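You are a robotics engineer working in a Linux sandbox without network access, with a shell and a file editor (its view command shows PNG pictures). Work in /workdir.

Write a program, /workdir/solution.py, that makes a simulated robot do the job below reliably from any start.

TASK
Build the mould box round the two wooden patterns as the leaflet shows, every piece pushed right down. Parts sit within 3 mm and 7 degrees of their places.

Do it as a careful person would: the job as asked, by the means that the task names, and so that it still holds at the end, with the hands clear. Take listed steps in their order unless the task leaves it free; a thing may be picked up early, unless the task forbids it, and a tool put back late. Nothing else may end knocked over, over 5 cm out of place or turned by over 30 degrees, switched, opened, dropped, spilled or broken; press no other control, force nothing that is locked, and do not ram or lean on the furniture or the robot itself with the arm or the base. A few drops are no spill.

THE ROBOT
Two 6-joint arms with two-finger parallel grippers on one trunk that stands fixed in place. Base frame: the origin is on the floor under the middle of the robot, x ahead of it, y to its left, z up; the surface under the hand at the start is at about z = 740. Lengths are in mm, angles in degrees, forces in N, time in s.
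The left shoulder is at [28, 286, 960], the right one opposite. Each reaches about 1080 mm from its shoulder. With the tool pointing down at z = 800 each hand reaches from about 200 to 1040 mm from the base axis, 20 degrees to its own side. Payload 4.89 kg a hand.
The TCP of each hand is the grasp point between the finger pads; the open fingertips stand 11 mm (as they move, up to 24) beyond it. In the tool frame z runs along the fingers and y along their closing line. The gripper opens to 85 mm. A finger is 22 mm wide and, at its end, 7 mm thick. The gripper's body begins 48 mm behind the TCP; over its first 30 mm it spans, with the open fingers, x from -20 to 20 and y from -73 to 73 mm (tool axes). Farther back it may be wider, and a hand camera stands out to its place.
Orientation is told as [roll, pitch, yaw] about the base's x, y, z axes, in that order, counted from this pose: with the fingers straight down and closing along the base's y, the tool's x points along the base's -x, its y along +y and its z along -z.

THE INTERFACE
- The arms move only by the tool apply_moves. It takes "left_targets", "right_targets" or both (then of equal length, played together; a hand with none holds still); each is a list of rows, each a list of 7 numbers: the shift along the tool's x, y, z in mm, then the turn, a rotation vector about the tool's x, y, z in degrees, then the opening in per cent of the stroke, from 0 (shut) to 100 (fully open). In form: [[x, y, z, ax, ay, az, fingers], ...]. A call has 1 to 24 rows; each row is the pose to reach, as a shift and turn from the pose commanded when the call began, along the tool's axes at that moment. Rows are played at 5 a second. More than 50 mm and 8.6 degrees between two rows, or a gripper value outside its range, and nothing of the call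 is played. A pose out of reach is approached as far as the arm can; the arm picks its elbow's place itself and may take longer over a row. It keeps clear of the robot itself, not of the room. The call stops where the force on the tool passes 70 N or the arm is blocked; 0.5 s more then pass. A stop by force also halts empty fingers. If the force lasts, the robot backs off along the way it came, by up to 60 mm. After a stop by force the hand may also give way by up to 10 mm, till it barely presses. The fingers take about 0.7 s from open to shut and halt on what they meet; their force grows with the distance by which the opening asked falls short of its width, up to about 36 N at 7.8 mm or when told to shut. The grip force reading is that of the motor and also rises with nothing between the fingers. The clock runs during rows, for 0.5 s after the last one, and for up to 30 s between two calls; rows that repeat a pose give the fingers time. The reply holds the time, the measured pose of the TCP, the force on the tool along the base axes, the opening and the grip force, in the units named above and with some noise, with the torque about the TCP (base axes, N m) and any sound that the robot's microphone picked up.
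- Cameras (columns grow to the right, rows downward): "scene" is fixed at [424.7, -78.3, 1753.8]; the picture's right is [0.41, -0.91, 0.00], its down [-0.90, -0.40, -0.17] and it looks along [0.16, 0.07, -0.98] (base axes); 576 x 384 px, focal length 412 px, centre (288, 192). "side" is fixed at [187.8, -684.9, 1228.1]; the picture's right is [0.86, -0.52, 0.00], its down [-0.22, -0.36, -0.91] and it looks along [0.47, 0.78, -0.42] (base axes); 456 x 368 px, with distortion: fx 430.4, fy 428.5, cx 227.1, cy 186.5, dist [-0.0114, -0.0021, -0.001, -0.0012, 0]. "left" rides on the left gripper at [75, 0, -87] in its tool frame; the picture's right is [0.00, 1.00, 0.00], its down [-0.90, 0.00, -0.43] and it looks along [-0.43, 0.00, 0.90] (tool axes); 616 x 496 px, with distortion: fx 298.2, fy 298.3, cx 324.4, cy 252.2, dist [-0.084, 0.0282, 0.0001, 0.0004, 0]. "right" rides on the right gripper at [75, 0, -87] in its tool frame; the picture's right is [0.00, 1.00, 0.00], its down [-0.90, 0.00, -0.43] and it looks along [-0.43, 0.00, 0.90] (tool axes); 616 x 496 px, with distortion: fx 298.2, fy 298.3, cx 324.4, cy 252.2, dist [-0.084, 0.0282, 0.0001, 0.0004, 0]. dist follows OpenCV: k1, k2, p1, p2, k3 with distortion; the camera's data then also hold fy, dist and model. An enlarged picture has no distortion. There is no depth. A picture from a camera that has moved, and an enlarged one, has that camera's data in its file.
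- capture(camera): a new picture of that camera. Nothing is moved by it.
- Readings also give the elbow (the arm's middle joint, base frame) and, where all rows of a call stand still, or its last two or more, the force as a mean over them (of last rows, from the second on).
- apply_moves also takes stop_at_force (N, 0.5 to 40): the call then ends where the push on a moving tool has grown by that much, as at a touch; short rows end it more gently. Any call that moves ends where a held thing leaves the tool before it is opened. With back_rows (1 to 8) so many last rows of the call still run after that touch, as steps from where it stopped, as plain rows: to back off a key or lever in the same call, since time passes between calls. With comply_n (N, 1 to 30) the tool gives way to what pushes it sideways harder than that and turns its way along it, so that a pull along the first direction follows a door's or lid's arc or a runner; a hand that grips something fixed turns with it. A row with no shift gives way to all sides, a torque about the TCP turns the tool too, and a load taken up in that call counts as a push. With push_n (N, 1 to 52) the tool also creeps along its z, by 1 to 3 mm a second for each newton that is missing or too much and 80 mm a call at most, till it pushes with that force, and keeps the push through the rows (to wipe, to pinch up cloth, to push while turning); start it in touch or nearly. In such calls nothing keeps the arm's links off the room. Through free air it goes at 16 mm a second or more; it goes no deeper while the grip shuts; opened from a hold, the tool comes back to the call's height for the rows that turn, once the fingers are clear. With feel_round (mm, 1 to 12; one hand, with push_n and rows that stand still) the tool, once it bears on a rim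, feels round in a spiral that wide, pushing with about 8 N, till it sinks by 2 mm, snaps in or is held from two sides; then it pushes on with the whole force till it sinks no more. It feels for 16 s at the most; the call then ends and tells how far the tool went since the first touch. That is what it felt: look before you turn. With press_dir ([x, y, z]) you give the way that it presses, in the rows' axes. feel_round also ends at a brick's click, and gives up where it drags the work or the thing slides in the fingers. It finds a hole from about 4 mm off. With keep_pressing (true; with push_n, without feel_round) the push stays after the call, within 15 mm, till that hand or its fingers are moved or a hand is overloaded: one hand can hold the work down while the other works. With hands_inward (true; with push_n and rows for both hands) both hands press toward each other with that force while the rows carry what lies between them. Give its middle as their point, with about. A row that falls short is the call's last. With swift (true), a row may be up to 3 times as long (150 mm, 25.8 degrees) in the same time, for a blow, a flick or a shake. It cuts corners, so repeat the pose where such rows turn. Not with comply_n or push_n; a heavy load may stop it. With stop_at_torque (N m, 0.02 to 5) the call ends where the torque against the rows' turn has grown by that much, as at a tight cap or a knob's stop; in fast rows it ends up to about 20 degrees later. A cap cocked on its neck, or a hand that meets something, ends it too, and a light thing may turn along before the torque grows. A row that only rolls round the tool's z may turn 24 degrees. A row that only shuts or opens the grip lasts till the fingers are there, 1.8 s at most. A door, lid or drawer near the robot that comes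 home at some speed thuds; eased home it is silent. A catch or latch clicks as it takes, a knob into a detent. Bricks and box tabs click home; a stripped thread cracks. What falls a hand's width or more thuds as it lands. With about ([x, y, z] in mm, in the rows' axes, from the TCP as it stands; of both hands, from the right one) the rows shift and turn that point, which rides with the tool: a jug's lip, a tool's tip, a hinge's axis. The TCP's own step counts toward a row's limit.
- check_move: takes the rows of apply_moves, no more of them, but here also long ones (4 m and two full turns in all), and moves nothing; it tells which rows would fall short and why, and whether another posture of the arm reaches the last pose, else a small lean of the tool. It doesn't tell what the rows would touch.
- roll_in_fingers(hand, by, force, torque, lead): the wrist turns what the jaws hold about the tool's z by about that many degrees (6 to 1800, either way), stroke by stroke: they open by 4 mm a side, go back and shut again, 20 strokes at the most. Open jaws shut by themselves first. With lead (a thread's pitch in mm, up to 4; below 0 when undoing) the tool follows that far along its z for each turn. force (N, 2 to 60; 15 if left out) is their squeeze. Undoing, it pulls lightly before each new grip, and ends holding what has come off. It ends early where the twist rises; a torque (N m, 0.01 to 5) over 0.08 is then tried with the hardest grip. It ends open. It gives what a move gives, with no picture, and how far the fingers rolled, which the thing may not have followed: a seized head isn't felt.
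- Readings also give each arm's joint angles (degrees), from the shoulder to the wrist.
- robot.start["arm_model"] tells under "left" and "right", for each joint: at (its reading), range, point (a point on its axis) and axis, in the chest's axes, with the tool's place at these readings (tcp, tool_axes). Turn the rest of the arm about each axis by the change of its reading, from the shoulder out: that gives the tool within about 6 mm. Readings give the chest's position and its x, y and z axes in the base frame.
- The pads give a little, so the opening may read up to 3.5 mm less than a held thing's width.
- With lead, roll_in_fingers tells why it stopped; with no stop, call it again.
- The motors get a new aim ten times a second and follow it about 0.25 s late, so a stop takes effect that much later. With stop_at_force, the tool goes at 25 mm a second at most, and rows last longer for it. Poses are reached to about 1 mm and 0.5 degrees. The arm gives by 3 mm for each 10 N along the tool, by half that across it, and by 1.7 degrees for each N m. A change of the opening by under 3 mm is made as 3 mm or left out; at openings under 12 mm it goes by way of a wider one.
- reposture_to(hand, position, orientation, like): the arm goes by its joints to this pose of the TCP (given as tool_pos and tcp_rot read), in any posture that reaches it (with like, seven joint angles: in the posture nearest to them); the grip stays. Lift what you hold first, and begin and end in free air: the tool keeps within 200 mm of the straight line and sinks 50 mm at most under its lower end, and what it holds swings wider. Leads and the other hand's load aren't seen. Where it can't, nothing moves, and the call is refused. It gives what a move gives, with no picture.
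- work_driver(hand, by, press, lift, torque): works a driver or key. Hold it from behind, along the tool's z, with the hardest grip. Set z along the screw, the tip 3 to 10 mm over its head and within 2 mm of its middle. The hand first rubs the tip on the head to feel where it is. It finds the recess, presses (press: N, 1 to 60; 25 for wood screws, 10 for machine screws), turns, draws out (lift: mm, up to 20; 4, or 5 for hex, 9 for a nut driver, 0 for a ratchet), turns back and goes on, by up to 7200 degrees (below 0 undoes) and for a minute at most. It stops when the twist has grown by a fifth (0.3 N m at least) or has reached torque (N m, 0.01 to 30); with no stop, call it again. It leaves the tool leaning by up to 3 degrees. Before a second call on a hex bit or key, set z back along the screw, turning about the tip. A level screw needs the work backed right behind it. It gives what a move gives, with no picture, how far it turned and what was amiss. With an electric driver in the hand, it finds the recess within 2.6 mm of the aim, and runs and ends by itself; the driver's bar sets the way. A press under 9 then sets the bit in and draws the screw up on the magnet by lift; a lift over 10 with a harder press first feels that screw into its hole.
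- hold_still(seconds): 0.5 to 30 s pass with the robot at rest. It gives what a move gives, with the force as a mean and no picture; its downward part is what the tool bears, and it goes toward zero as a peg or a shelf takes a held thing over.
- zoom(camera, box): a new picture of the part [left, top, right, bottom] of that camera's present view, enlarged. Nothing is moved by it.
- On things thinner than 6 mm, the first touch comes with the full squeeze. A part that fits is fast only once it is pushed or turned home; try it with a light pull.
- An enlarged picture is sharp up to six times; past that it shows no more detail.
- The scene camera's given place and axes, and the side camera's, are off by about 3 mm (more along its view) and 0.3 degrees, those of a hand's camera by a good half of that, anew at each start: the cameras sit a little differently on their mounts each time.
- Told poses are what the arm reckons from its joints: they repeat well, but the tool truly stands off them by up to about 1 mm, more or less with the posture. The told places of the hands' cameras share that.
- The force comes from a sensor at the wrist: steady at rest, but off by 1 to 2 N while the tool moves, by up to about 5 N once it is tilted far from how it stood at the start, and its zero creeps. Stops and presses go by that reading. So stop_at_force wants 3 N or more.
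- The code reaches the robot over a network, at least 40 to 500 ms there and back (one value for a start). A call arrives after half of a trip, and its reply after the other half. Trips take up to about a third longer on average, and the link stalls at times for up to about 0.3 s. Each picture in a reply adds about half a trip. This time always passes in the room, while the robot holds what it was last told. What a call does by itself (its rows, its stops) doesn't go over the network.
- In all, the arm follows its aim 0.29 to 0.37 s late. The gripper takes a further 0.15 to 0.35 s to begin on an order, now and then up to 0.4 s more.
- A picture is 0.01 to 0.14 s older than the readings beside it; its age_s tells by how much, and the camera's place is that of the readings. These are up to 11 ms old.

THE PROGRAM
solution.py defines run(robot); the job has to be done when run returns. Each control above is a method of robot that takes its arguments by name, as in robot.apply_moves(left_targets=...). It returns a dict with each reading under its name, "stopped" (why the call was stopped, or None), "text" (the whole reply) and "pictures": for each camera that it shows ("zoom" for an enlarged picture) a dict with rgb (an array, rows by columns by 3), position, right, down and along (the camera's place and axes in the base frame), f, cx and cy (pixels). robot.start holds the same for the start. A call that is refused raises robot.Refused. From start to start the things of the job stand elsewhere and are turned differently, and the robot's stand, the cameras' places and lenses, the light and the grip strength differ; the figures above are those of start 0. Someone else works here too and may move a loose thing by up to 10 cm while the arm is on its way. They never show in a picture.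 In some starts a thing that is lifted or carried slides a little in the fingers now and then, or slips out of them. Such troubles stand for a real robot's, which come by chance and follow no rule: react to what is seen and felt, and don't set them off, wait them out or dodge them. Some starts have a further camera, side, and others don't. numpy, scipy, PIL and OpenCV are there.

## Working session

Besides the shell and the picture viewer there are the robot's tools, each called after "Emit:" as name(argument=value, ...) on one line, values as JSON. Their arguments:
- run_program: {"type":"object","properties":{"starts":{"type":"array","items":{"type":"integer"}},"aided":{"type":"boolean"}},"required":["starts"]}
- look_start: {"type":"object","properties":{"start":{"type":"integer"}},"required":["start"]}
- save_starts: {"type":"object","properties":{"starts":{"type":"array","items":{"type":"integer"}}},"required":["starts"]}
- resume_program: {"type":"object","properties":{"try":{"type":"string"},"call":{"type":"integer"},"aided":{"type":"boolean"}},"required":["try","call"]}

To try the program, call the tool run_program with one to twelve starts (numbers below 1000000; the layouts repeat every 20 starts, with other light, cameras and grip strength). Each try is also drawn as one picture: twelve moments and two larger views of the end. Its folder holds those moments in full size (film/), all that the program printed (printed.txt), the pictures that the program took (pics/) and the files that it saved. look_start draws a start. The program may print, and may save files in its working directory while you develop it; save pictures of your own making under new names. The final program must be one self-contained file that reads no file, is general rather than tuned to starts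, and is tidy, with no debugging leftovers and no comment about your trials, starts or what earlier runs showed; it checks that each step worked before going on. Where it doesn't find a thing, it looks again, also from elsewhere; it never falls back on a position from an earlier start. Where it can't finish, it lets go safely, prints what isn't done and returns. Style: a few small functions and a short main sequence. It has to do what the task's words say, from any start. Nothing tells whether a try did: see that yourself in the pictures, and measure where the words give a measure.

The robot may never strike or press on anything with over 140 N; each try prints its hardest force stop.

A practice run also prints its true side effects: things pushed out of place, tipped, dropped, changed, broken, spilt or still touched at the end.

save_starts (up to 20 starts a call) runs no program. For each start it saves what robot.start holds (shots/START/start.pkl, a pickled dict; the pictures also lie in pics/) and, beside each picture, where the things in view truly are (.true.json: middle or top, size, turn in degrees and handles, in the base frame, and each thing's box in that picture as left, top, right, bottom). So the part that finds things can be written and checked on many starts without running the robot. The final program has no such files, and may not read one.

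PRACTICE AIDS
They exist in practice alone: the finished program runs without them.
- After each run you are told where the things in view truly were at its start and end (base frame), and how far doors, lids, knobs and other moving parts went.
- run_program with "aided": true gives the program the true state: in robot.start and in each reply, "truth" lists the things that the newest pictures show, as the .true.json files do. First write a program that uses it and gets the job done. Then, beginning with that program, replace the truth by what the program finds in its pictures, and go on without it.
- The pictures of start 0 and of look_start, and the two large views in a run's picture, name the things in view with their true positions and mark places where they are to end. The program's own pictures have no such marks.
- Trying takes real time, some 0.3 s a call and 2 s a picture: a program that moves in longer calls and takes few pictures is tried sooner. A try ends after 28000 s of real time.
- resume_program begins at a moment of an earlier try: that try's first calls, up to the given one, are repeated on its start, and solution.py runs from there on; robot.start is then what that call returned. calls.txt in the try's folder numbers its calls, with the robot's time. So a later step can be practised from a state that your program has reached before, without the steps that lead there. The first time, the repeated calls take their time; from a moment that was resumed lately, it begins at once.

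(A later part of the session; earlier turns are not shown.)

Emit:
run_program(starts=[14,17,18,19])

```text
start 14: the program ran to its end; ended at 717 s after 449 calls; force stops 0; side effects: none; picture: runs/020_start14/film.png
truly, at the start (base frame, mm): mould box base middle [481.0, -3.0, 758.0], turned 89.0 degrees; bottle pattern middle [475.0, 208.0, 770.0], turned -178.0 degrees; skittle pattern middle [461.0, 385.0, 770.0], turned 58.0 degrees; long wall middle [568.0, 212.0, 785.0], turned -76.0 degrees; long wall middle [614.0, 223.0, 785.0], turned -76.0 degrees; cross wall middle [463.0, -169.0, 781.0], turned -20.0 degrees; cross wall middle [447.0, -212.0, 781.0], turned -20.0 degrees; cross wall middle [432.0, -255.0, 781.0], turned -20.0 degrees; hold-down bar middle [348.0, 209.0, 751.0], turned -132.0 degrees; corner lock middle [618.0, 19.0, 751.0], turned -97.0 degrees; corner lock middle [486.0, -378.0, 751.0], turned -30.0 degrees; corner lock middle [604.0, -70.0, 751.0], turned 177.0 degrees; corner lock middle [624.0, -217.0, 751.0], turned 2.0 degrees; long wall rack middle [591.0, 217.0, 751.0], turned -76.0 degrees; folding rule middle [845.0, -474.0, 757.0], turned -86.0 degrees; cross wall rack middle [447.0, -212.0, 751.0], turned -110.0 degrees
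truly, at the end (base frame, mm): mould box base middle [482.0, -5.0, 758.0], turned 89.0 degrees; bottle pattern middle [482.0, 25.0, 796.0], turned 172.0 degrees; skittle pattern middle [481.0, -35.0, 796.0], turned 57.0 degrees; long wall middle [514.0, -6.0, 797.0], turned -91.0 degrees; long wall middle [449.0, -5.0, 797.0], turned -91.0 degrees; cross wall middle [481.0, -66.0, 801.0], turned -1.0 degrees; cross wall middle [482.0, -5.0, 801.0], turned -1.0 degrees; cross wall middle [483.0, 55.0, 801.0], turned -1.0 degrees; hold-down bar middle [482.0, -5.0, 837.0], turned 89.0 degrees; corner lock middle [513.0, -66.0, 835.0], turned -1.0 degrees; corner lock middle [448.0, -65.0, 835.0], turned -91.0 degrees; corner lock middle [450.0, 56.0, 835.0], turned 179.0 degrees; corner lock middle [515.0, 55.0, 835.0], turned -1.0 degrees

start 17: the program ran to its end; ended at 700 s after 451 calls; force stops 0; side effects: none; picture: runs/020_start17/film.png
truly, at the start (base frame, mm): mould box base middle [607.0, -22.0, 758.0], turned 92.0 degrees; bottle pattern middle [351.0, 173.0, 770.0], turned 139.0 degrees; skittle pattern middle [481.0, 187.0, 770.0], turned -137.0 degrees; long wall middle [593.0, 263.0, 785.0], turned -80.0 degrees; long wall middle [640.0, 272.0, 785.0], turned -80.0 degrees; cross wall middle [560.0, -224.0, 781.0], turned -15.0 degrees; cross wall middle [548.0, -268.0, 781.0], turned -15.0 degrees; cross wall middle [536.0, -313.0, 781.0], turned -15.0 degrees; hold-down bar middle [316.0, 299.0, 751.0], turned 75.0 degrees; corner lock middle [484.0, -168.0, 751.0], turned 123.0 degrees; corner lock middle [393.0, -127.0, 751.0], turned -104.0 degrees; corner lock middle [477.0, -23.0, 751.0], turned 70.0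 degrees; corner lock middle [647.0, -220.0, 751.0], turned 88.0 degrees; long wall rack middle [616.0, 268.0, 751.0], turned -80.0 degrees; cross wall rack middle [548.0, -268.0, 751.0], turned -105.0 degrees; leaflet middle [824.0, -29.0, 873.0], turned -80.0 degrees
truly, at the end (base frame, mm): mould box base middle [607.0, -22.0, 758.0], turned 92.0 degrees; bottle pattern middle [607.0, 8.0, 796.0], turned 138.0 degrees; skittle pattern middle [609.0, -52.0, 796.0], turned -134.0 degrees; long wall middle [641.0, -21.0, 797.0], turned -88.0 degrees; long wall middle [575.0, -23.0, 797.0], turned -88.0 degrees; cross wall middle [610.0, -83.0, 801.0], turned 2.0 degrees; cross wall middle [606.0, 38.0, 801.0], turned 2.0 degrees; cross wall middle [608.0, -22.0, 801.0], turned 2.0 degrees; hold-down bar middle [608.0, -22.0, 837.0], turned 92.0 degrees; corner lock middle [643.0, -81.0, 835.0], turned 92.0 degrees; corner lock middle [577.0, -83.0, 835.0], turned -88.0 degrees; corner lock middle [573.0, 37.0, 835.0], turned 2.0 degrees; corner lock middle [639.0, 39.0, 835.0], turned 92.0 degrees

start 18: the program ran to its end; ended at 400 s after 224 calls; force stops 0; side effects: none; picture: runs/020_start18/film.png
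truly, at the start (base frame, mm): mould box base middle [516.0, -11.0, 758.0], turned 179.0 degrees; bottle pattern middle [346.0, 112.0, 770.0], turned 98.0 degrees; skittle pattern middle [323.0, 202.0, 770.0], turned 113.0 degrees; long wall middle [560.0, 205.0, 785.0], turned -91.0 degrees; long wall middle [608.0, 204.0, 785.0], turned -91.0 degrees; cross wall middle [536.0, -272.0, 781.0], turned 25.0 degrees; cross wall middle [556.0, -314.0, 781.0], turned 25.0 degrees; cross wall middle [576.0, -355.0, 781.0], turned 25.0 degrees; hold-down bar middle [302.0, -46.0, 751.0], turned -98.0 degrees; corner lock middle [453.0, -281.0, 751.0], turned -75.0 degrees; corner lock middle [363.0, -11.0, 751.0], turned 95.0 degrees; corner lock middle [426.0, -384.0, 751.0], turned 39.0 degrees; corner lock middle [493.0, -156.0, 751.0], turned 171.0 degrees; long wall rack middle [584.0, 204.0, 751.0], turned -91.0 degrees; cross wall rack middle [556.0, -314.0, 751.0], turned -65.0 degrees; leaflet middle [793.0, -36.0, 873.0], turned -90.0 degrees
truly, at the end (base frame, mm): mould box base middle [516.0, -11.0, 758.0], turned 179.0 degrees; bottle pattern middle [486.0, -10.0, 796.0], turned 100.0 degrees; skittle pattern middle [546.0, -12.0, 796.0], turned 121.0 degrees; long wall middle [517.0, 22.0, 797.0], turned -1.0 degrees; long wall middle [616.0, 212.0, 785.0], turned -91.0 degrees; cross wall middle [536.0, -272.0, 781.0], turned 25.0 degrees; cross wall middle [556.0, -314.0, 781.0], turned 25.0 degrees; cross wall middle [576.0, -355.0, 781.0], turned 25.0 degrees; hold-down bar middle [302.0, -46.0, 751.0], turned -98.0 degrees; corner lock middle [453.0, -281.0, 751.0], turned -75.0 degrees; corner lock middle [363.0, -11.0, 751.0], turned 95.0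 degrees; corner lock middle [426.0, -384.0, 751.0], turned 39.0 degrees; corner lock middle [493.0, -156.0, 751.0], turned 171.0 degrees; cross wall rack middle [556.0, -314.0, 751.0], turned -65.0 degrees
Trying again, as the long wall is no longer there.
Trying again, as the left hand was stopped on its way.
Trying again, as the left hand was stopped on its way.
Trying again, as the left hand was stopped on its way.
Trying again, as the long wall is no longer there.
Trying again, as the long wall is not where it should be.
Stopped, as the long wall could not be put in. Not built in: long wall, cross wall, cross wall, cross wall, bar, lock, lock, lock, lock

start 19: the program ran to its end; ended at 713 s after 460 calls; force stops 0; side effects: none; picture: runs/020_start19/film.png
truly, at the start (base frame, mm): mould box base middle [720.0, 21.0, 758.0], turned 179.0 degrees; bottle pattern middle [572.0, 244.0, 770.0], turned 22.0 degrees; skittle pattern middle [575.0, 382.0, 770.0], turned -11.0 degrees; long wall middle [745.0, 321.0, 785.0], turned -82.0 degrees; long wall middle [793.0, 328.0, 785.0], turned -82.0 degrees; cross wall middle [742.0, -145.0, 781.0], turned -3.0 degrees; cross wall middle [740.0, -191.0, 781.0], turned -3.0 degrees; cross wall middle [737.0, -237.0, 781.0], turned -3.0 degrees; hold-down bar middle [719.0, 192.0, 751.0], turned 160.0 degrees; corner lock middle [757.0, -315.0, 751.0], turned -133.0 degrees; corner lock middle [609.0, -153.0, 751.0], turned -63.0 degrees; corner lock middle [558.0, -126.0, 751.0], turned 118.0 degrees; corner lock middle [538.0, 16.0, 751.0], turned -104.0 degrees; cross wall rack middle [740.0, -191.0, 751.0], turned -93.0 degrees; long wall rack middle [769.0, 325.0, 751.0], turned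 -82.0 degrees
truly, at the end (base frame, mm): mould box base middle [720.0, 21.0, 758.0], turned 179.0 degrees; bottle pattern middle [691.0, 22.0, 796.0], turned 28.0 degrees; skittle pattern middle [750.0, 20.0, 796.0], turned -25.0 degrees; long wall middle [721.0, 54.0, 797.0], turned -1.0 degrees; long wall middle [720.0, -12.0, 797.0], turned -1.0 degrees; cross wall middle [721.0, 21.0, 801.0], turned 89.0 degrees; cross wall middle [781.0, 20.0, 801.0], turned 89.0 degrees; cross wall middle [661.0, 22.0, 801.0], turned 89.0 degrees; hold-down bar middle [721.0, 21.0, 837.0], turned 179.0 degrees; corner lock middle [662.0, 56.0, 835.0], turned -91.0 degrees; corner lock middle [781.0, 54.0, 835.0], turned -1.0 degrees; corner lock middle [661.0, -10.0, 835.0], turned 179.0 degrees; corner lock middle [780.0, -13.0, 835.0], turned 179.0 degrees
```

```bash
cd /workdir && python3 dev/sum.py 020; cat runs/020_start18/log.txt | tail -80; ls runs/020_start18; wc -l dev/vision.py dev/main.py
```

```text
## 020_start14 [449 678s] end feels crll crll max off 1.11
## 020_start17 [451 643s] end feels crll max off 1.12
     [17 16s bottle took dbg 5 sup 0.61
## 020_start18 [224 298s] end feels  max off 0.61
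     [124 148s long wall took dbg 34 sup 0.54
     [124 148s] TROUBLE in pick the long wall is no longer there | long wall
     [141 173s long wall took dbg 40 sup 0.45
     [141 173s] TROUBLE in pick the left hand was stopped on its way | long wall
     [156 196s long wall took dbg 46 sup 0.41
     [156 196s] TROUBLE in pick the left hand was stopped on its way | long wall
     [171 217s long wall took dbg 52 sup 0.49
     [171 217s] TROUBLE in pick the left hand was stopped on its way | long wall
     [187 242s long wall took dbg 58 sup 0.3
     [187 242s] TROUBLE in pick the long wall is no longer there | long wall
     [206 266s long wall took dbg 64 sup 0.64
     [214 278s long wall dbg 65 hold [ 8.87 -0.04  3.86  0.19 -4.17  0.54] sup [0.95 0.73 0.9  0.38]
     [214 278s] TROUBLE in fetch the long wall is not where it should be | long wall
     [214 278s] TROUBLE in add the long wall could not be put in | long wall
     [217 283s] -- put_back NOTE | long wall
## 020_start19 [460 663s] end feels crll max off 1.24
     [17 16s bottle took dbg 5 sup 0.71
     [55 56s skittle took dbg 13 sup 0.62
     [174 216s cross wall dbg 45 hold [ 0.72 -0.05 -4.8  -0.12  0.1  -0.03] sup [0.91 1.   0.9  0.99]
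     [213 289s cross wall dbg 54 hold [ 0.68 -0.07 -6.5  -0.17 -0.01  0.08] sup [0.94 0.98 0.91 0.94]
     [443 633s lock dbg 106 hold [ 0.31  0.01  0.54 -0.03 -1.63  0.04] sup [0.98 0.93 0.96 0.98]
[162 202s] -- fetch 
[162 202s] -- pick 
[163 203s]     r 2  [498.3, -37.5, 949.6] [0.0, 0.1, 0.1] F [-0.6, -0.8, 0.0] T [0.11, -0.08, -0.01] gap 85.1  
[164 205s]     r 15  [449.6, -600.4, 1069.8] [0.0, 0.2, 0.1] F [-0.4, 0.0, 0.1] T [0.0, -0.06, -0.02] gap 85.1  
[165 208s]   found long wall [611.31 211.55 746.32  -0.02  -0.05  89.79] support 0.84 47
[165 209s]   found long wall [ 929.77 -394.26  745.98   -0.     -0.     89.13] support 0.85 48
[165 209s]   found long wall [307.51 -35.6  746.13   0.13  -0.03  82.05] support 0.68 49
[165 209s]   found long wall [524.48  30.08 746.4    0.03  -0.01  -1.18] support 0.88 50
[167 211s]     l 15  [502.7, 30.1, 948.9] [0.0, -0.1, -0.1] F [0.2, 0.5, 0.2] T [-0.07, 0.03, 0.0] gap 85.1  
[168 213s]   found long wall [620.53 266.22 742.67  90.01   0.03  89.17] support 0.77 51
[168 213s]   found lock [ 494.23 -156.14  739.69    0.01    0.04   79.34] support 0.98 
[168 213s]   take left [620.53 266.22 742.67  90.01   0.03  89.17] ['lock']
[170 216s]     l 15  [658.7, 230.2, 890.4] [0.2, -0.2, -90.8] F [0.2, -0.3, 0.6] T [0.05, 0.04, 0.02] gap 85.1  
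[171 217s]     l 3 {'stop_at_force': 10} [659.3, 230.0, 832.5] [-0.2, -0.1, -90.8] F [0.5, -0.3, 3.7] T [0.07, 0.16, 0.0] gap 86.4 STOP row 2 (left hand): force 
[171 217s]   took 52 [620.53 266.22 742.67  90.01   0.03  89.17] support 0.49 tool [659.3 230.  832.5  -0.1   0.2 -65.8]
[171 217s] TROUBLE in pick the left hand was stopped on its way
[171 217s] -- withdraw 
[172 219s]     l 3  [658.2, 229.9, 890.2] [0.0, -0.1, -90.7] F [0.0, 0.1, -0.2] T [0.01, 0.02, -0.01] gap 85.1  
[173 221s]     l 15  [450.6, 599.1, 1070.8] [-0.1, 0.0, -0.3] F [0.2, 0.1, 0.3] T [-0.02, 0.02, 0.01] gap 85.1  
[174 221s] -- regrip 
[176 223s]     r 15  [498.8, -37.1, 949.7] [-0.1, 0.1, 0.1] F [0.1, -0.3, 0.0] T [0.04, -0.01, -0.02] gap 85.1  
[177 224s] -- fetch 
[177 224s] -- pick 
[178 225s]     r 2  [499.1, -37.4, 949.8] [0.0, 0.1, 0.1] F [-0.1, 0.1, -0.2] T [-0.02, -0.04, -0.02] gap 85.1  
[179 227s]     r 15  [449.5, -600.8, 1069.7] [0.0, 0.2, 0.1] F [-0.1, 0.2, -0.1] T [-0.04, -0.01, -0.02] gap 85.1  
[180 231s]   found long wall [618.24 211.77 746.39   0.24  -0.05  90.04] support 0.80 53
[180 231s]   found long wall [ 928.29 -462.43  746.13   -0.      0.01   88.9 ] support 0.88 54
[180 231s]   found long wall [295.58 -46.32 745.82   0.04   0.02  81.91] support 0.74 55
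[180 231s]   found long wall [524.27  30.08 746.39   0.03  -0.02  -1.21] support 0.89 56
[182 235s]     l 15  [504.7, 31.0, 948.8] [0.1, 0.1, 0.2] F [0.1, 0.6, 0.3] T [-0.07, 0.02, 0.01] gap 85.1  
[183 236s]   found long wall [698.51 264.93 743.11  90.01   0.01 -91.27] support 0.73 57
[183 237s]   found lock [ 494.15 -155.95  739.76   -0.      0.02   78.86] support 0.98 
[183 237s]   take left [698.51 264.93 743.11  90.01   0.01 -91.27] ['lock']
[185 239s]     l 16  [661.1, 302.1, 890.7] [-0.2, 0.1, -91.5] F [0.2, -0.1, 0.6] T [0.01, 0.02, 0.01] gap 85.1  
[186 241s]     l 3 {'stop_at_force': 10} [661.1, 301.8, 804.7] [0.2, 0.2, -91.5] F [0.6, 0.2, 1.1] T [-0.02, 0.08, 0.03] gap 85.1  
[187 242s]   took 58 [702.67 261.27 744.67  89.96   0.17 -91.53] support 0.3 tool [660.71 301.79 804.71   0.1   -0.11 -66.39]
[187 242s] TROUBLE in pick the long wall is no longer there
[187 242s] -- withdraw 
[188 243s]     l 3  [661.0, 301.6, 890.9] [0.3, 0.2, -91.5] F [0.2, 0.1, 0.1] T [-0.02, 0.04, 0.02] gap 85.1  
[189 244s]     l 16  [449.2, 600.0, 1070.1] [0.0, 0.1, 0.2] F [0.4, -0.3, 0.4] T [0.04, 0.05, 0.01] gap 85.1  
[190 245s] -- regrip 
[192 247s]     r 15  [499.9, -37.2, 950.0] [0.0, 0.1, 0.1] F [-0.3, 0.1, -0.4] T [-0.02, -0.05, -0.01] gap 85.1  
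[193 248s] -- fetch 
[193 248s] -- pick 
[194 249s]     r 2  [500.3, -37.2, 949.9] [0.0, 0.1, 0.1] F [-0.2, -0.2, -0.2] T [0.01, -0.04, -0.01] gap 85.1  
[195 251s]     r 15  [448.0, -599.8, 1069.5] [0.1, -0.1, -0.4] F [-0.3, 0.4, 0.0] T [-0.06, -0.05, -0.01] gap 85.1  
[196 254s]   found long wall [618.51 211.93 746.26   0.23  -0.05  90.14] support 0.81 59
[196 254s]   found long wall [ 929.63 -397.33  745.92    0.     -0.01   89.05] support 0.93 60
[196 254s]   found long wall [297.81 -33.8  745.8   -0.02   0.    80.54] support 0.70 61
[196 254s]   found long wall [524.07  30.07 746.37   0.03  -0.01  -1.1 ] support 0.88 62
[198 257s]     l 15  [504.6, 29.4, 950.5] [0.0, 0.1, 0.1] F [0.1, 0.7, 0.6] T [-0.11, 0.04, 0.02] gap 85.1  
[199 259s]   found long wall [619.72 236.01 745.87  -0.01  -0.    90.96] support 0.80 63
[199 259s]   found lock [ 494.48 -156.26  739.75    0.01    0.04   79.41] support 0.98 
[199 259s]   take left [619.72 236.01 745.87  -0.01  -0.    90.96] ['lock']
[201 262s]     l 15  [620.1, 235.9, 891.2] [-0.2, -0.2, -88.9] F [0.2, -0.1, 0.7] T [0.01, 0.03, 0.02] gap 17.9  
[202 263s]     l 2 {'stop_at_force': 10} [620.0, 236.2, 872.8] [-0.1, -0.2, -88.9] F [0.8, 0.4, 1.0] T [-0.05, 0.1, 0.03] gap 17.9  
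[204 264s]     l 2 {'stop_at_force': 8} [615.9, 231.6, 851.1] [0.1, 0.1, -90.6] F [0.5, 0.1, 0.7] T [-0.01, 0.07, 0.03] gap 17.9  
[205 265s]     l 2 {'stop_at_force': 8} [615.8, 231.8, 822.8] [0.1, 0.1, -90.6] F [0.3, -0.2, 0.8] T [0.04, 0.04, 0.02] gap 17.9  
[206 266s]     l 2  [615.8, 231.7, 822.9] [0.1, 0.1, -90.6] F [0.8, 0.0, 1.0] T [-0.03, 0.07, 0.02] gap 6.1  
[206 266s]   took 64 [615.69 231.43 746.     0.     0.    89.47] support 0.64 tool [615.77 231.66 822.88   0.07  -0.08 -65.58]
[207 268s]     l 2 {'stop_at_force': 25} [615.6, 231.8, 842.5] [0.1, 0.1, -90.6] F [0.7, -0.3, -0.8] T [0.06, 0.11, 0.02] gap 6.1  
[208 269s]     l 6  [615.8, 231.9, 956.9] [0.1, 0.2, -90.6] F [-0.1, 0.3, -0.4] T [-0.03, -0.01, 0.01] gap 6.1  
[210 273s]     l 15  [516.1, -44.6, 957.3] [-0.3, -0.3, -1.7] F [0.3, 0.8, -0.2] T [-0.1, 0.08, 0.01] gap 6.1  
[212 275s]     r 11  [329.7, -230.5, 1003.0] [-0.2, -20.1, 45.1] F [0.8, 0.5, -1.0] T [-0.04, 0.08, -0.03] gap 85.1  
[214 278s]   measure 65 off None base [516.67 -10.38 739.75  -0.01  -0.04  -1.29] hold [ 8.87 -0.04  3.86  0.19 -4.17  0.54] part-seat [  9.54  -1.74 126.53  -0.12  -4.43   0.14] cams [ 0.22  1.4  -0.34] [ 0.72 -0.68 -2.02] support [0.95 0.73 0.9  0.38]
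[214 278s] TROUBLE in fetch the long wall is not where it should be
[214 278s] TROUBLE in add the long wall could not be put in
[214 278s] -- withdraw 
[215 280s]     r 2  [329.8, -230.5, 1003.0] [-0.1, -20.2, 45.1] F [0.6, 0.7, -0.8] T [-0.07, 0.05, -0.04] gap 85.1  
[216 282s]     r 11  [450.1, -600.3, 1070.0] [0.1, 0.0, -0.2] F [-0.7, 0.2, -0.4] T [-0.05, -0.1, -0.02] gap 85.1  
[217 283s]     l 2 {'stop_at_force': 35} [516.4, -44.8, 958.5] [-0.3, -0.3, -1.2] F [0.7, 0.3, -0.2] T [-0.04, 0.12, 0.01] gap 6.1  
[217 283s] -- put_back NOTE
[218 286s]     l 15  [615.7, 235.2, 954.5] [-0.5, 4.4, -91.1] F [0.8, -0.2, -0.3] T [0.04, 0.12, 0.03] gap 6.1  
[219 290s]     l 5 {'stop_at_force': 10} [616.2, 234.3, 859.7] [0.0, 4.5, -91.0] F [0.3, -0.3, 0.2] T [0.06, 0.04, 0.04] gap 6.1  
[220 292s]     l 16 {'stop_at_force': 8} [616.6, 234.9, 828.4] [0.0, 3.9, -91.1] F [0.7, 0.4, 0.1] T [-0.04, 0.11, 0.03] gap 6.1 STOP row 14 (left hand): force 
[221 294s]     l 2  [616.6, 234.9, 828.6] [0.0, 4.4, -91.1] F [0.9, 0.3, 0.7] T [-0.04, 0.13, 0.02] gap 12.8  
[222 295s]     l 2 {'stop_at_force': 20} [616.0, 231.5, 873.2] [-0.1, 4.4, -91.1] F [0.6, 0.3, 0.0] T [-0.04, 0.09, 0.02] gap 12.8  
[223 296s]     l 2  [615.8, 231.7, 905.2] [0.0, 4.4, -91.1] F [0.7, 0.1, 0.0] T [0.0, 0.1, 0.01] gap 12.8  
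[224 298s]     l 16  [450.3, 599.9, 1069.6] [0.0, -0.1, 0.2] F [0.3, 0.0, 0.8] T [0.01, 0.06, 0.02] gap 84.8  
[224 298s] end
calls.txt
dbg_001_find_leaflet.jpg
dbg_002_find_base.jpg
dbg_003_find_bottle.jpg
dbg_004_find_bottle.jpg
dbg_005_find_bottle.jpg
dbg_006_take_bottle.jpg
dbg_007_measure_bottle.jpg
dbg_008_measure_bottle.jpg
dbg_009_measure_bottle.jpg
dbg_010_measure_bottle.jpg
dbg_011_find_skittle.jpg
dbg_012_find_skittle.jpg
dbg_013_take_skittle.jpg
dbg_014_measure_skittle.jpg
dbg_015_measure_skittle.jpg
dbg_016_measure_skittle.jpg
dbg_017_measure_skittle.jpg
dbg_018_find_longwall.jpg
dbg_019_find_longwall.jpg
dbg_020_find_longwall.jpg
dbg_021_find_longwall.jpg
dbg_022_find_longwall.jpg
dbg_023_find_longwall.jpg
dbg_024_take_longwall.jpg
dbg_025_measure_longwall.jpg
dbg_026_measure_longwall.jpg
dbg_027_measure_longwall.jpg
dbg_028_measure_longwall.jpg
dbg_029_find_longwall.jpg
dbg_030_find_longwall.jpg
dbg_031_find_longwall.jpg
dbg_032_find_longwall.jpg
dbg_033_find_longwall.jpg
dbg_034_take_longwall.jpg
dbg_035_find_longwall.jpg
dbg_036_find_longwall.jpg
dbg_037_find_longwall.jpg
dbg_038_find_longwall.jpg
dbg_039_find_longwall.jpg
dbg_040_take_longwall.jpg
dbg_041_find_longwall.jpg
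dbg_042_find_longwall.jpg
dbg_043_find_longwall.jpg
dbg_044_find_longwall.jpg
dbg_045_find_longwall.jpg
dbg_046_take_longwall.jpg
dbg_047_find_longwall.jpg
dbg_048_find_longwall.jpg
dbg_049_find_longwall.jpg
dbg_050_find_longwall.jpg
dbg_051_find_longwall.jpg
dbg_052_take_longwall.jpg
dbg_053_find_longwall.jpg
dbg_054_find_longwall.jpg
dbg_055_find_longwall.jpg
dbg_056_find_longwall.jpg
dbg_057_find_longwall.jpg
dbg_058_take_longwall.jpg
dbg_059_find_longwall.jpg
dbg_060_find_longwall.jpg
dbg_061_find_longwall.jpg
dbg_062_find_longwall.jpg
dbg_063_find_longwall.jpg
dbg_064_take_longwall.jpg
dbg_065_measure_longwall.jpg
film
film.png
log.txt
pics
printed.txt
solution.py
  467 dev/vision.py
  515 dev/main.py
  982 total
```

```bash
cd /workdir && cat dev/vision.py
```

```text
"""Builds the mould box of the leaflet: patterns, long walls, cross walls, bar, corner locks.

Things are found by their colour and measured by fitting their edges to the pictures. One hand
works while the other hand's camera watches from the side. Lengths are in mm, angles in degrees.
"""
from collections import namedtuple
from copy import copy
from functools import lru_cache, reduce
from itertools import chain, islice, product

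import cv2
import numpy as np
from scipy.spatial import ConvexHull
from scipy.spatial.transform import Rotation

TABLE = 740         # height of the table top
BASE_TOP = 26       # thickness of the base
SLOT = 6.8          # width of all slots and grooves
EDGE_STEP = 2.5     # least change of colour per pixel that counts as an edge


# ---------------------------------------------------------------- poses

def pose(shift=(0, 0, 0), turn=(0, 0, 0)):
    """A 4 x 4 pose from a shift and a rotation vector."""
    matrix = np.eye(4)
    matrix[:3, :3] = Rotation.from_rotvec(turn, degrees=True).as_matrix()
    matrix[:3, 3] = shift
    return matrix


def flat(x=0, y=0, z=0, yaw=0):
    return pose((x, y, z), (0, 0, yaw))


def shifted(matrix, x=0, y=0, z=0):
    return flat(x, y, z) @ matrix


def heading(matrix):
    return np.degrees(np.arctan2(matrix[1, 0], matrix[0, 0]))


def between(start, end):
    """Shift and rotation vector from one pose to another, in the first one's axes."""
    step = np.linalg.inv(start) @ end
    return np.r_[step[:3, 3], Rotation.from_matrix(step[:3, :3]).as_rotvec(degrees=True)]


def transform(matrix, points):
    return points @ matrix[:3, :3].T + matrix[:3, 3]


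def unit(vectors):
    return vectors / (np.linalg.norm(vectors, axis=-1, keepdims=True) + 1e-12)


def dot(a, b):
    return (a * b).sum(-1, keepdims=True)


def grid(*axes):
    return np.array(list(product(*axes)), float)


# ---------------------------------------------------------------- shapes

class Shape:
    """A union of convex solids, with sample points along its edges."""

    def __init__(self, solids, bevel=0.0):
        hulls = [ConvexHull(solid) for solid in solids]
        self.planes = [np.unique(hull.equations.round(6), axis=0) for hull in hulls]
        self.solids, self.corners, self.bevel = solids, np.vstack(solids), bevel
        self.size = np.ptp(self.corners, axis=0)
        samples = np.array([sample for hull in hulls for sample in self.edge_samples(hull)])
        points, first, second = samples.transpose(1, 0, 2)
        bare = [self.distance(points + 0.05 * a - 0.3 * unit(b - dot(a, b) * a)) > 0
                for a, b in ((first, second), (second, first))]
        self.points, self.first, self.second = samples[bare[0] & bare[1]].transpose(1, 0, 2)

    @staticmethod
    def edge_samples(hull):
        """Yields a point on an edge and the normals of its two faces, the upper one first."""
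        for face, corner in product(range(len(hull.simplices)), range(3)):
            other = hull.neighbors[face, corner]
            normals = sorted(hull.equations[[face, other], :3], key=lambda normal: -normal[2])
            if face < other and normals[0] @ normals[1] < 0.9999:
                a, b = hull.points[np.delete(hull.simplices[face], corner)]
                length = np.linalg.norm(b - a)
                count = 1 if length < 4.5 else int(1.5 * np.sqrt(length))
                for k in range(count):
                    yield a + (b - a) * (k + 1) / (count + 1), *normals

    def distance(self, points):
        """How far each point lies outside, at least; below zero inside."""
        return np.min([(points @ p[:, :3].T + p[:, 3]).max(1) for p in self.planes], axis=0)

    def hides(self, points, eye, margin):
        """Which points the shape, grown by margin, hides from the eye."""
        hidden = np.zeros(len(points), bool)
        for planes in self.planes:
            at_eye = planes[:, :3] @ eye + planes[:, 3] - margin
            if at_eye.max() > 0:
                at_point = points @ planes[:, :3].T + planes[:, 3] - margin
                cross = at_point / (at_point - at_eye + 1e-9)
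                enter = np.where(at_point > 0, np.where(at_eye > 0, 2, cross), 0).max(1)
                hidden |= enter < np.where(at_eye > 0, cross, 1).min(1)
        return hidden


def comb(length, thickness, height, slots, depth, chamfer, slots_up):
    """The solids of a plate with slots cut in from its top or its foot."""
    sides = (-thickness / 2, thickness / 2)
    stops = [-length / 2, *(x + side * SLOT / 2 for x in slots for side in (-1, 1)), length / 2]
    solids = [grid(span, sides, (0, height - depth)) for span in zip(stops[1:-1:2], stops[2::2])]
    for span in zip(stops[::2], stops[1::2]):
        tip = [x if abs(x) == length / 2 else x + way * chamfer for x, way in zip(span, (1, -1))]
        solids.append(np.vstack([grid(span, sides, (0, height - chamfer)), grid(tip, sides, [height])]))
    return solids if slots_up else [solid * (1, 1, -1) + (0, 0, height) for solid in solids]


def turned(*profiles, x=0):
    """The solids of a turned thing, from convex runs of (radius, height)."""
    angles = np.radians(np.arange(0, 360, 15))
    return [np.array([(x + r * np.cos(a), r * np.sin(a), z) for r, z in profile for a in angles])
            for profile in profiles]


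def base_solids():
    solids = [grid((-110, 110), (-29.6, 29.6), (0, BASE_TOP))]
    for side in (-1, 1):
        groove = (side * 29.6, side * 36.4)
        solids += [grid((-110, 110), (side * 36.4, side * 80), (0, BASE_TOP)),
                   grid((-80.4, 80.4), groove, (0, BASE_TOP - 8)),
                   grid((80.4, 110), groove, (0, BASE_TOP)), grid((-110, -80.4), groove, (0, BASE_TOP)),
                   *turned([(4, BASE_TOP), (4, 34.7), (2.8, 36)], x=30 * side)]
    return solids


def fingertips(gap):
    """How far the fingertips stand beyond the TCP."""
    return np.sqrt(57 ** 2 - (gap / 2 - 6.2) ** 2) - 33


@lru_cache
def gripper_shape(gap):
    """The hand in its tool frame, with the fingers gap apart."""
    y, tip = gap / 2, fingertips(gap)
    finger = [grid((-11, 11), (y, y + 7), (tip - 38, tip)),
              grid((-7.5, 7.5), (y, y + 14), (tip - 44, tip - 6.5)),
              np.vstack([grid((-14, 14), (y, y + 14), [tip - 38]), grid((-9, 9), [y + 33], [tip - 46]),
                         grid((-20, 20), (6, 66 + y / 5), (-66, -90))])]
    return Shape(finger + [solid * (1, -1, 1) for solid in finger] + [
        grid((-20, 20), (-25, 25), (-48, -90)), grid((-56, 38), (-42, 42), (-72, -150)),
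        grid((38, 102), (-18, 18), (-74, -120)), grid((-60, 60), (-60, 60), (-150, -300))])


SHAPES = {
    'base': Shape(base_solids(), 0.2),
    'bottle': Shape(turned([(15, 0), (16, 1), (14.5, 32.5), (12.5, 35.7), (9.5, 38.5)],
                           [(9.5, 38.5), (6.8, 43.5)], [(6.8, 43.5), (6.8, 60)])),
    'skittle': Shape(turned([(13, 0), (16.5, 15.5), (15, 27.5), (8, 38)], [(8, 38), (7.6, 42)],
                            [(7.6, 42), (10.4, 47.5), (10.4, 55), (6, 60)])),
    'long wall': Shape(comb(160, 6, 78, (-60, 0, 60), 35, 1.6, True), 0.5),
    'cross wall': Shape(comb(100, 6, 70, (-33, 33), 35.5, 1.5, False), 0.5),
    'bar': Shape(comb(150, 16, 22, (-60, 0, 60), 10, 1.2, False), 0.3),
    'lock': Shape([grid((-12, 12), (-12, 12), (12, 22))]
                  + [grid((3.4 * x, 12 * x), (3.4 * y, 12 * y), (0, 12)) for x, y in grid((-1, 1), (-1, 1))], 0.8),
    'long rack': Shape([grid((-60, 60), (-45, 45), (0, 22))]),
    'cross rack': Shape([grid((-70, 70), (-26, 26), (0, 22))]),
    'leaflet': Shape([np.vstack([grid((-210, 210), (-17, 176), [0]), grid((-210, 210), [133], [263])])]),
    'room wall': Shape([grid((-900, 900), (120, 500), (0, 900))]),      # in the leaflet's frame
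}

# The rolls about its x with which a part can lie after a fall.
FALLS = {'bottle': [92.7], 'skittle': [98.8], 'long wall': [90], 'cross wall': [90],
         'bar': [90, 180], 'lock': [90, 180]}

# Colour as logarithms relative to the table's: least and most of brightness, red / green, blue / green.
GREY, WOOD = ((0.15, -0.33, 0.08), (2, -0.07, 0.38)), ((-0.9, -0.16, -0.3), (0.5, -0.02, -0.02))
COLOURS = {
    'base': ((-2.5, -0.25, 0.07), (-0.02, -0.02, 0.3)),
    'bottle': ((0.27, -0.15, -0.1), (1.5, 0.01, 0.09)),
    'skittle': ((-1.5, 0.12, -0.42), (0.1, 0.38, -0.04)),
    'cross wall': ((-2, -2, 0.36), (1, -0.2, 2)),
    'lock': ((-1.2, 0.33, -2), (1, 2, -0.42)),
    'leaflet': ((0.45, -0.33, -0.08), (2, 0.06, 0.38)),
    'long wall': GREY, 'bar': GREY, 'long rack': WOOD, 'cross rack': WOOD,
}

ON_TABLE = (500, 500, 0.7, 0.1, 0.1, 500)      # slack of a standing thing's shift and turn
NEARBY = [flat(x, y) for x, y in ((0, 0), (4, 4), (4, -4), (-4, 4), (-4, -4))]


class Link:
    """One pose in a chain of poses. Fitting moves it in place, away from its rest."""

    def __init__(self, matrix):
        self.matrix = self.rest = matrix


class Chain:
    """Something that stands at the product of its links."""

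    def __init__(self, *links):
        self.links = [link if isinstance(link, Link) else Link(link) for link in links]

    @property
    def pose(self):
        return reduce(np.matmul, [link.matrix for link in self.links])


class Body(Chain):
    def __init__(self, kind, *links, shape=None):
        super().__init__(*links)
        self.kind, self.shape = kind, shape or SHAPES[kind]

    def local(self, points):
        return transform(np.linalg.inv(self.pose), points)

    @property
    def corners(self):
        return transform(self.pose, self.shape.corners)


def clearance(bodies, others):
    """The least gap between some bodies and others."""
    return min([a.shape.distance(a.local(transform(b.pose, b.shape.points))).min()
                for a, b in chain(product(bodies, others), product(others, bodies))], default=np.inf)


# ---------------------------------------------------------------- pictures

def camera_pose(picture):
    axes = np.column_stack([picture['right'], picture['down'], picture['along']])
    return pose(picture['position'], Rotation.from_matrix(axes).as_rotvec(degrees=True))


class View(Chain):
    """A picture with its camera. Its first link is the told pose of the camera."""

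    def __init__(self, picture, *links, table=None):
        super().__init__(camera_pose(picture), *links)
        self.image = cv2.GaussianBlur(picture['rgb'].astype(np.float32), (0, 0), 0.8) + 2
        self.f, self.centre = picture['f'], np.array([picture['cx'], picture['cy']]) - 0.5
        self.size = np.array(self.image.shape[1::-1])
        self.table = table

    def project(self, points):
        local = transform(np.linalg.inv(self.pose), points)
        return self.centre + self.f * local[..., :2] / np.maximum(local[..., 2:], 1)

    def onto(self, pixels, height):
        """Where the rays through these pixels meet a level plane."""
        rays = np.c_[(pixels - self.centre) / self.f, np.ones(len(pixels))] @ self.pose[:3, :3].T
        return self.pose[:3, 3] + rays * (height - self.pose[2, 3]) / np.minimum(rays[:, 2:], -1e-3)

    def shows(self, pixels):
        return ((pixels > 2) & (pixels < self.size - 3)).all(-1)

    def at(self, image, pixels):
        whole = np.clip(np.rint(pixels), 0, self.size - 1).astype(int)
        return image[whole[..., 1], whole[..., 0]]

    def likeness(self, kind):
        """How well each pixel has this kind's colour, from 0 to 1."""
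        red, green, blue = np.log(self.image / self.table).transpose(2, 0, 1)
        colour, (least, most) = np.dstack([green, red - green, blue - green]), COLOURS[kind]
        return np.clip(0.5 + (np.minimum(colour - least, most - colour) / (0.4, 0.06, 0.06)).min(2), 0, 1)

    def cover(self, bodies):
        """The pixels that these bodies take up."""
        covered = np.zeros(self.image.shape[:2], np.uint8)
        for body in bodies:
            eye = np.r_[body.local(self.pose[:3, 3]), 1]
            for solid, planes in zip(body.shape.solids, body.shape.planes):
                if (planes @ eye).max() > 0:
                    corners = (16 * self.project(transform(body.pose, solid))).astype(np.int32)
                    cv2.fillConvexPoly(covered, cv2.convexHull(corners), 1, shift=4)
        return covered

    def shrunk(self, factor):
        small = copy(self)
        small.image = cv2.resize(self.image, None, fx=1 / factor, fy=1 / factor, interpolation=cv2.INTER_AREA)
        small.f, small.centre = self.f / factor, (self.centre + 0.5) / factor - 0.5
        small.size = np.array(small.image.shape[1::-1])
        return small


def outline(view, body, blockers=()):
    """The edge points of a body that a view shows, and the outward direction across each."""
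    shape, eye = body.shape, body.local(view.pose[:3, 3])
    first, second, rays = shape.first, shape.second, unit(eye - shape.points)
    faces = np.c_[dot(first, rays), dot(second, rays)]
    rim = faces.prod(1, keepdims=True) < 0
    keep = rim[:, 0] | (faces.min(1) > 0.03) & (dot(first, second)[:, 0] < 0.75)
    across = unit(np.cross(np.cross(first, second), rays))
    across *= np.sign(dot(across, np.where(rim, first + second, second - first)))
    outward = np.where(rim, across, unit(first + second))
    points = shape.points + shape.bevel * (outward - (first + second) / (1 + dot(first, second)))
    keep[keep] = ~shape.hides(shape.points[keep], eye, -0.02)
    points, across = transform(body.pose, points[keep]), across[keep] @ body.pose[:3, :3].T
    keep = view.shows(view.project(points))
    for other in set(blockers):
        if other is not body and keep.any():
            keep[keep] = ~other.shape.hides(other.local(points[keep]), other.local(view.pose[:3, 3]), 1.0)
    return points[keep], across[keep]


def edge_offsets(view, points, across, reach):
    """How far across each point the picture has its edge, how well that is known, and if it has one."""
    pixels = view.project(points)
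    way = view.project(points + across) - pixels
    scale = np.linalg.norm(way, axis=1)
    way, reach = way / scale[:, None], np.maximum(reach * scale, 1.5)[:, None]
    steps = np.arange(-np.ceil(reach.max()) - 2, np.ceil(reach.max()) + 2.1, 0.5)
    line = pixels[:, None] + steps[:, None] * way[:, None]
    strip = [(line + side * way[:, None, ::-1] * (1, -1)).astype(np.float32) for side in (-1.5, 0, 1.5)]
    colours = np.mean([cv2.remap(view.image, part, None, cv2.INTER_CUBIC, borderMode=cv2.BORDER_REPLICATE)
                       for part in strip], axis=0)
    slope = np.linalg.norm(colours[:, 2:] - colours[:, :-2], axis=2)
    before, here, after, steps = slope[:, :-2], slope[:, 1:-1], slope[:, 2:], steps[2:-2]
    peaks = (here >= before) & (here > after) & (here > EDGE_STEP) & (abs(steps) <= reach)
    best = np.arange(len(points)), np.argmax(peaks * np.sqrt(here) * np.exp(-(steps / reach) ** 2), axis=1)
    bend = np.minimum(before[best] - 2 * here[best] + after[best], -1e-6)
    offsets = steps[best[1]] + 0.25 * (before[best] - after[best]) / bend
    return offsets / scale, np.hypot(0.15, 0.35 / scale), peaks[best]


def leverage(points, across, thing, free):
    """How the points move across their edges with each free link of a body or view."""
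    effect, frame = np.zeros((len(points), len(free), 6)), np.eye(4)
    for link in thing.links:
        frame = frame @ link.matrix
        if link in free:
            way = across @ frame[:3, :3]
            arm = transform(np.linalg.inv(frame), points)
            effect[:, list(free).index(link)] = np.c_[way, np.radians(np.cross(arm, way))]
    return effect.reshape(len(points), 6 * len(free))


def fit(views, bodies, free, reaches, blockers=()):
    """Moves the free links, each within its six slacks, till the bodies' edges lie on those seen."""
    stiffness = 1 / np.maximum(np.concatenate(list(free.values())), 1e-3) ** 2
    for reach in reaches:
        moved = np.concatenate([between(link.rest, link.matrix) for link in free])
        rows = [np.zeros((0, 2 + len(moved)))]
        for view, body in product(views, bodies):
            points, across = outline(view, body, [*bodies, *blockers])
            if len(points):
                offsets, noise, found = edge_offsets(view, points, across, reach)
                effect = leverage(points, across, body, free) - leverage(points, across, view, free)
                rows.append(np.c_[offsets, noise, effect][found])
        rows = np.vstack(rows)
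        offsets, noise, effect, step = rows[:, 0], rows[:, 1], rows[:, 2:], 0 * moved
        for _ in range(8):
            weights = (1 + ((offsets - effect @ step) / np.maximum(reach / 3, 1.5 * noise)) ** 2) ** -2 / noise ** 2
            step = np.linalg.solve(effect.T @ (effect * weights[:, None]) + np.diag(stiffness),
                                   effect.T @ (weights * offsets) - stiffness * moved)
        for link, change in zip(free, step.reshape(-1, 6)):
            link.matrix = link.matrix @ pose(change[:3], change[3:])


def borne(views, bodies, blockers):
    """For each edge point of the bodies, whether the pictures have an edge there."""
    marks = []
    for view, body in product(views, bodies):
        points, across = outline(view, body, [*bodies, *blockers])
        if len(points):
            offsets, noise, found = edge_offsets(view, points, across, 1.0)
            marks += list(found & (abs(offsets) < 3 * noise))
    return np.array(marks)


def support(views, bodies, blockers):
    """The share of the bodies' edge points that the pictures bear out."""
    marks = borne(views, bodies, blockers)
    return marks.sum() / max(len(marks), 12)


def settle(views, bodies, link, slack, starts, blockers, reaches=(5, 4, 3, 2, 1)):
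    """Fits one link from several starts and keeps the best fit. Gives its support."""
    first, fits = link.matrix, []
    for start in starts:
        link.matrix = first @ start
        fit(views, bodies, {link: slack}, reaches, blockers)
        fits.append((support(views, bodies, blockers), link.matrix))
        if fits[-1][0] > 0.85:
            break
    best, link.matrix = max(fits, key=lambda result: result[0])
    return best


def grown(mask, pixels):
    return cv2.dilate(mask, cv2.getStructuringElement(cv2.MORPH_ELLIPSE, (2 * pixels + 1,) * 2))


def match(view, likeness, box, body, pixel):
    """Slides a body's silhouette so that one pixel of it covers the box. Gives how much better the
    colour suits inside than round it at the best place, and where that pixel is then."""
    inside = view.cover([body])
    ring, inside = grown(inside, 2) - inside, inside * (1 + 3 * grown(1 - inside, 3))
    if not ring.any():
        return 0, pixel
    x, y, w, h = cv2.boundingRect(ring)
    stencil = (inside / inside.sum() - ring / ring.sum())[y:y + h, x:x + w].astype(np.float32)
    padded = cv2.copyMakeBorder(likeness, h, h, w, w, cv2.BORDER_REPLICATE)
    u, v = box[:2] + (w, h) - (pixel - (x, y)).clip(0, (w, h))
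    ratings = cv2.matchTemplate(padded[v:v + box[3] + h - 1, u:u + box[2] + w - 1], stencil, cv2.TM_CCORR)
    _, best, _, place = cv2.minMaxLoc(ratings)
    return best, box[:2] + place


def rests(kind, fallen):
    """The poses that a thing can have from the spot on the table under it, the upright one first."""
    poses = [flat(z=6 if 'wall' in kind else 0)]        # walls stand in racks
    for roll in FALLS[kind] if fallen else ():
        for yaw in range(0, 360, 360 if roll == 180 else 90 if kind == 'lock' else 180):
            turn = flat(yaw=yaw) @ pose(turn=(roll, 0, 0))
            corners = transform(turn, SHAPES[kind].corners)
            poses.append(shifted(turn, *-(corners.min(0) + corners.max(0))[:2] / 2, -corners[:, 2].min()))
    return poses


def search(view, likeness, box, kind, rest):
    """The place in a box of pixels and the turn at which a thing suits best: the rating and the body."""
    pixel = box[:2] + box[2:] // 2
    level = TABLE + min(transform(rest, SHAPES[kind].corners)[:, 2].max() / 2, 35)
    yaws = {'leaflet': range(-135, -45, 2), 'lock': range(0, 90, 6)}.get(kind, range(0, 180, 3))
    if kind in ('bottle', 'skittle') and rest[2, 2] == 1:
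        yaws = [0]
    for _ in range(3):
        place = view.onto(pixel[None], level)[0, :2]
        hits = [(*match(view, likeness, box, Body(kind, flat(*place, TABLE, yaw), rest), pixel), yaw) for yaw in yaws]
        (rating, pixel, yaw), last = max(hits, key=lambda hit: hit[0]), pixel
        if abs(pixel - last).max() < 4:
            break
    return rating, Body(kind, flat(*view.onto(pixel[None], level)[0, :2], TABLE, yaw), rest)


def find(view, kind, known, fallen=False):
    """Yields what may be things of a kind in a view, besides the known ones, the likeliest first."""
    size = SHAPES[kind].size
    pixel = np.linalg.norm(view.onto(view.size[None] / 2, TABLE) - view.pose[:3, 3]) / view.f
    factor = max(1, round(max(size[0] / 90, 0.8) / pixel))
    small, step = view.shrunk(factor), factor * pixel
    taken = grown(small.cover([body for body in known if body.kind != 'base']), 1)
    likeness = (small.likeness(kind) * (1 - taken)).astype(np.float32)
    mask = cv2.morphologyEx((likeness > 0.4).astype(np.uint8), cv2.MORPH_OPEN, np.ones((2, 2)))
    places = small.onto(np.argwhere(mask)[:, ::-1], TABLE)
    mask[mask > 0] = (abs(places[:, :2] - (590, 0)) < (380, 550)).all(1)
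    blobs = [[search(small, likeness, np.array(cv2.boundingRect(blob)), kind, rest) for rest in rests(kind, fallen)]
             for blob in cv2.findContours(grown(mask, 2), cv2.RETR_EXTERNAL, cv2.CHAIN_APPROX_NONE)[0]
             if cv2.contourArea(blob) * step ** 2 > size[0] * max(size[1], 20) / 4]
    for hits in sorted(blobs, key=lambda hits: -max(rating for rating, _ in hits)):
        bodies = [body for rating, body in hits if rating > 0.3]
        for body in bodies:
            settle([view], [body], body.links[0], ON_TABLE, NEARBY, known, step * np.array([3, 2, 1.5, 1, 0.7]))
        if bodies:
            yield max(bodies, key=lambda body: (borne([view], [body], known) - 0.6).sum())


def table_colour(picture):
    view = View(picture)
    pixels = view.project(grid(range(350, 800, 15), range(-450, 450, 15), [TABLE]))
    return np.median(view.at(view.image, pixels[view.shows(pixels)]), axis=0)
```

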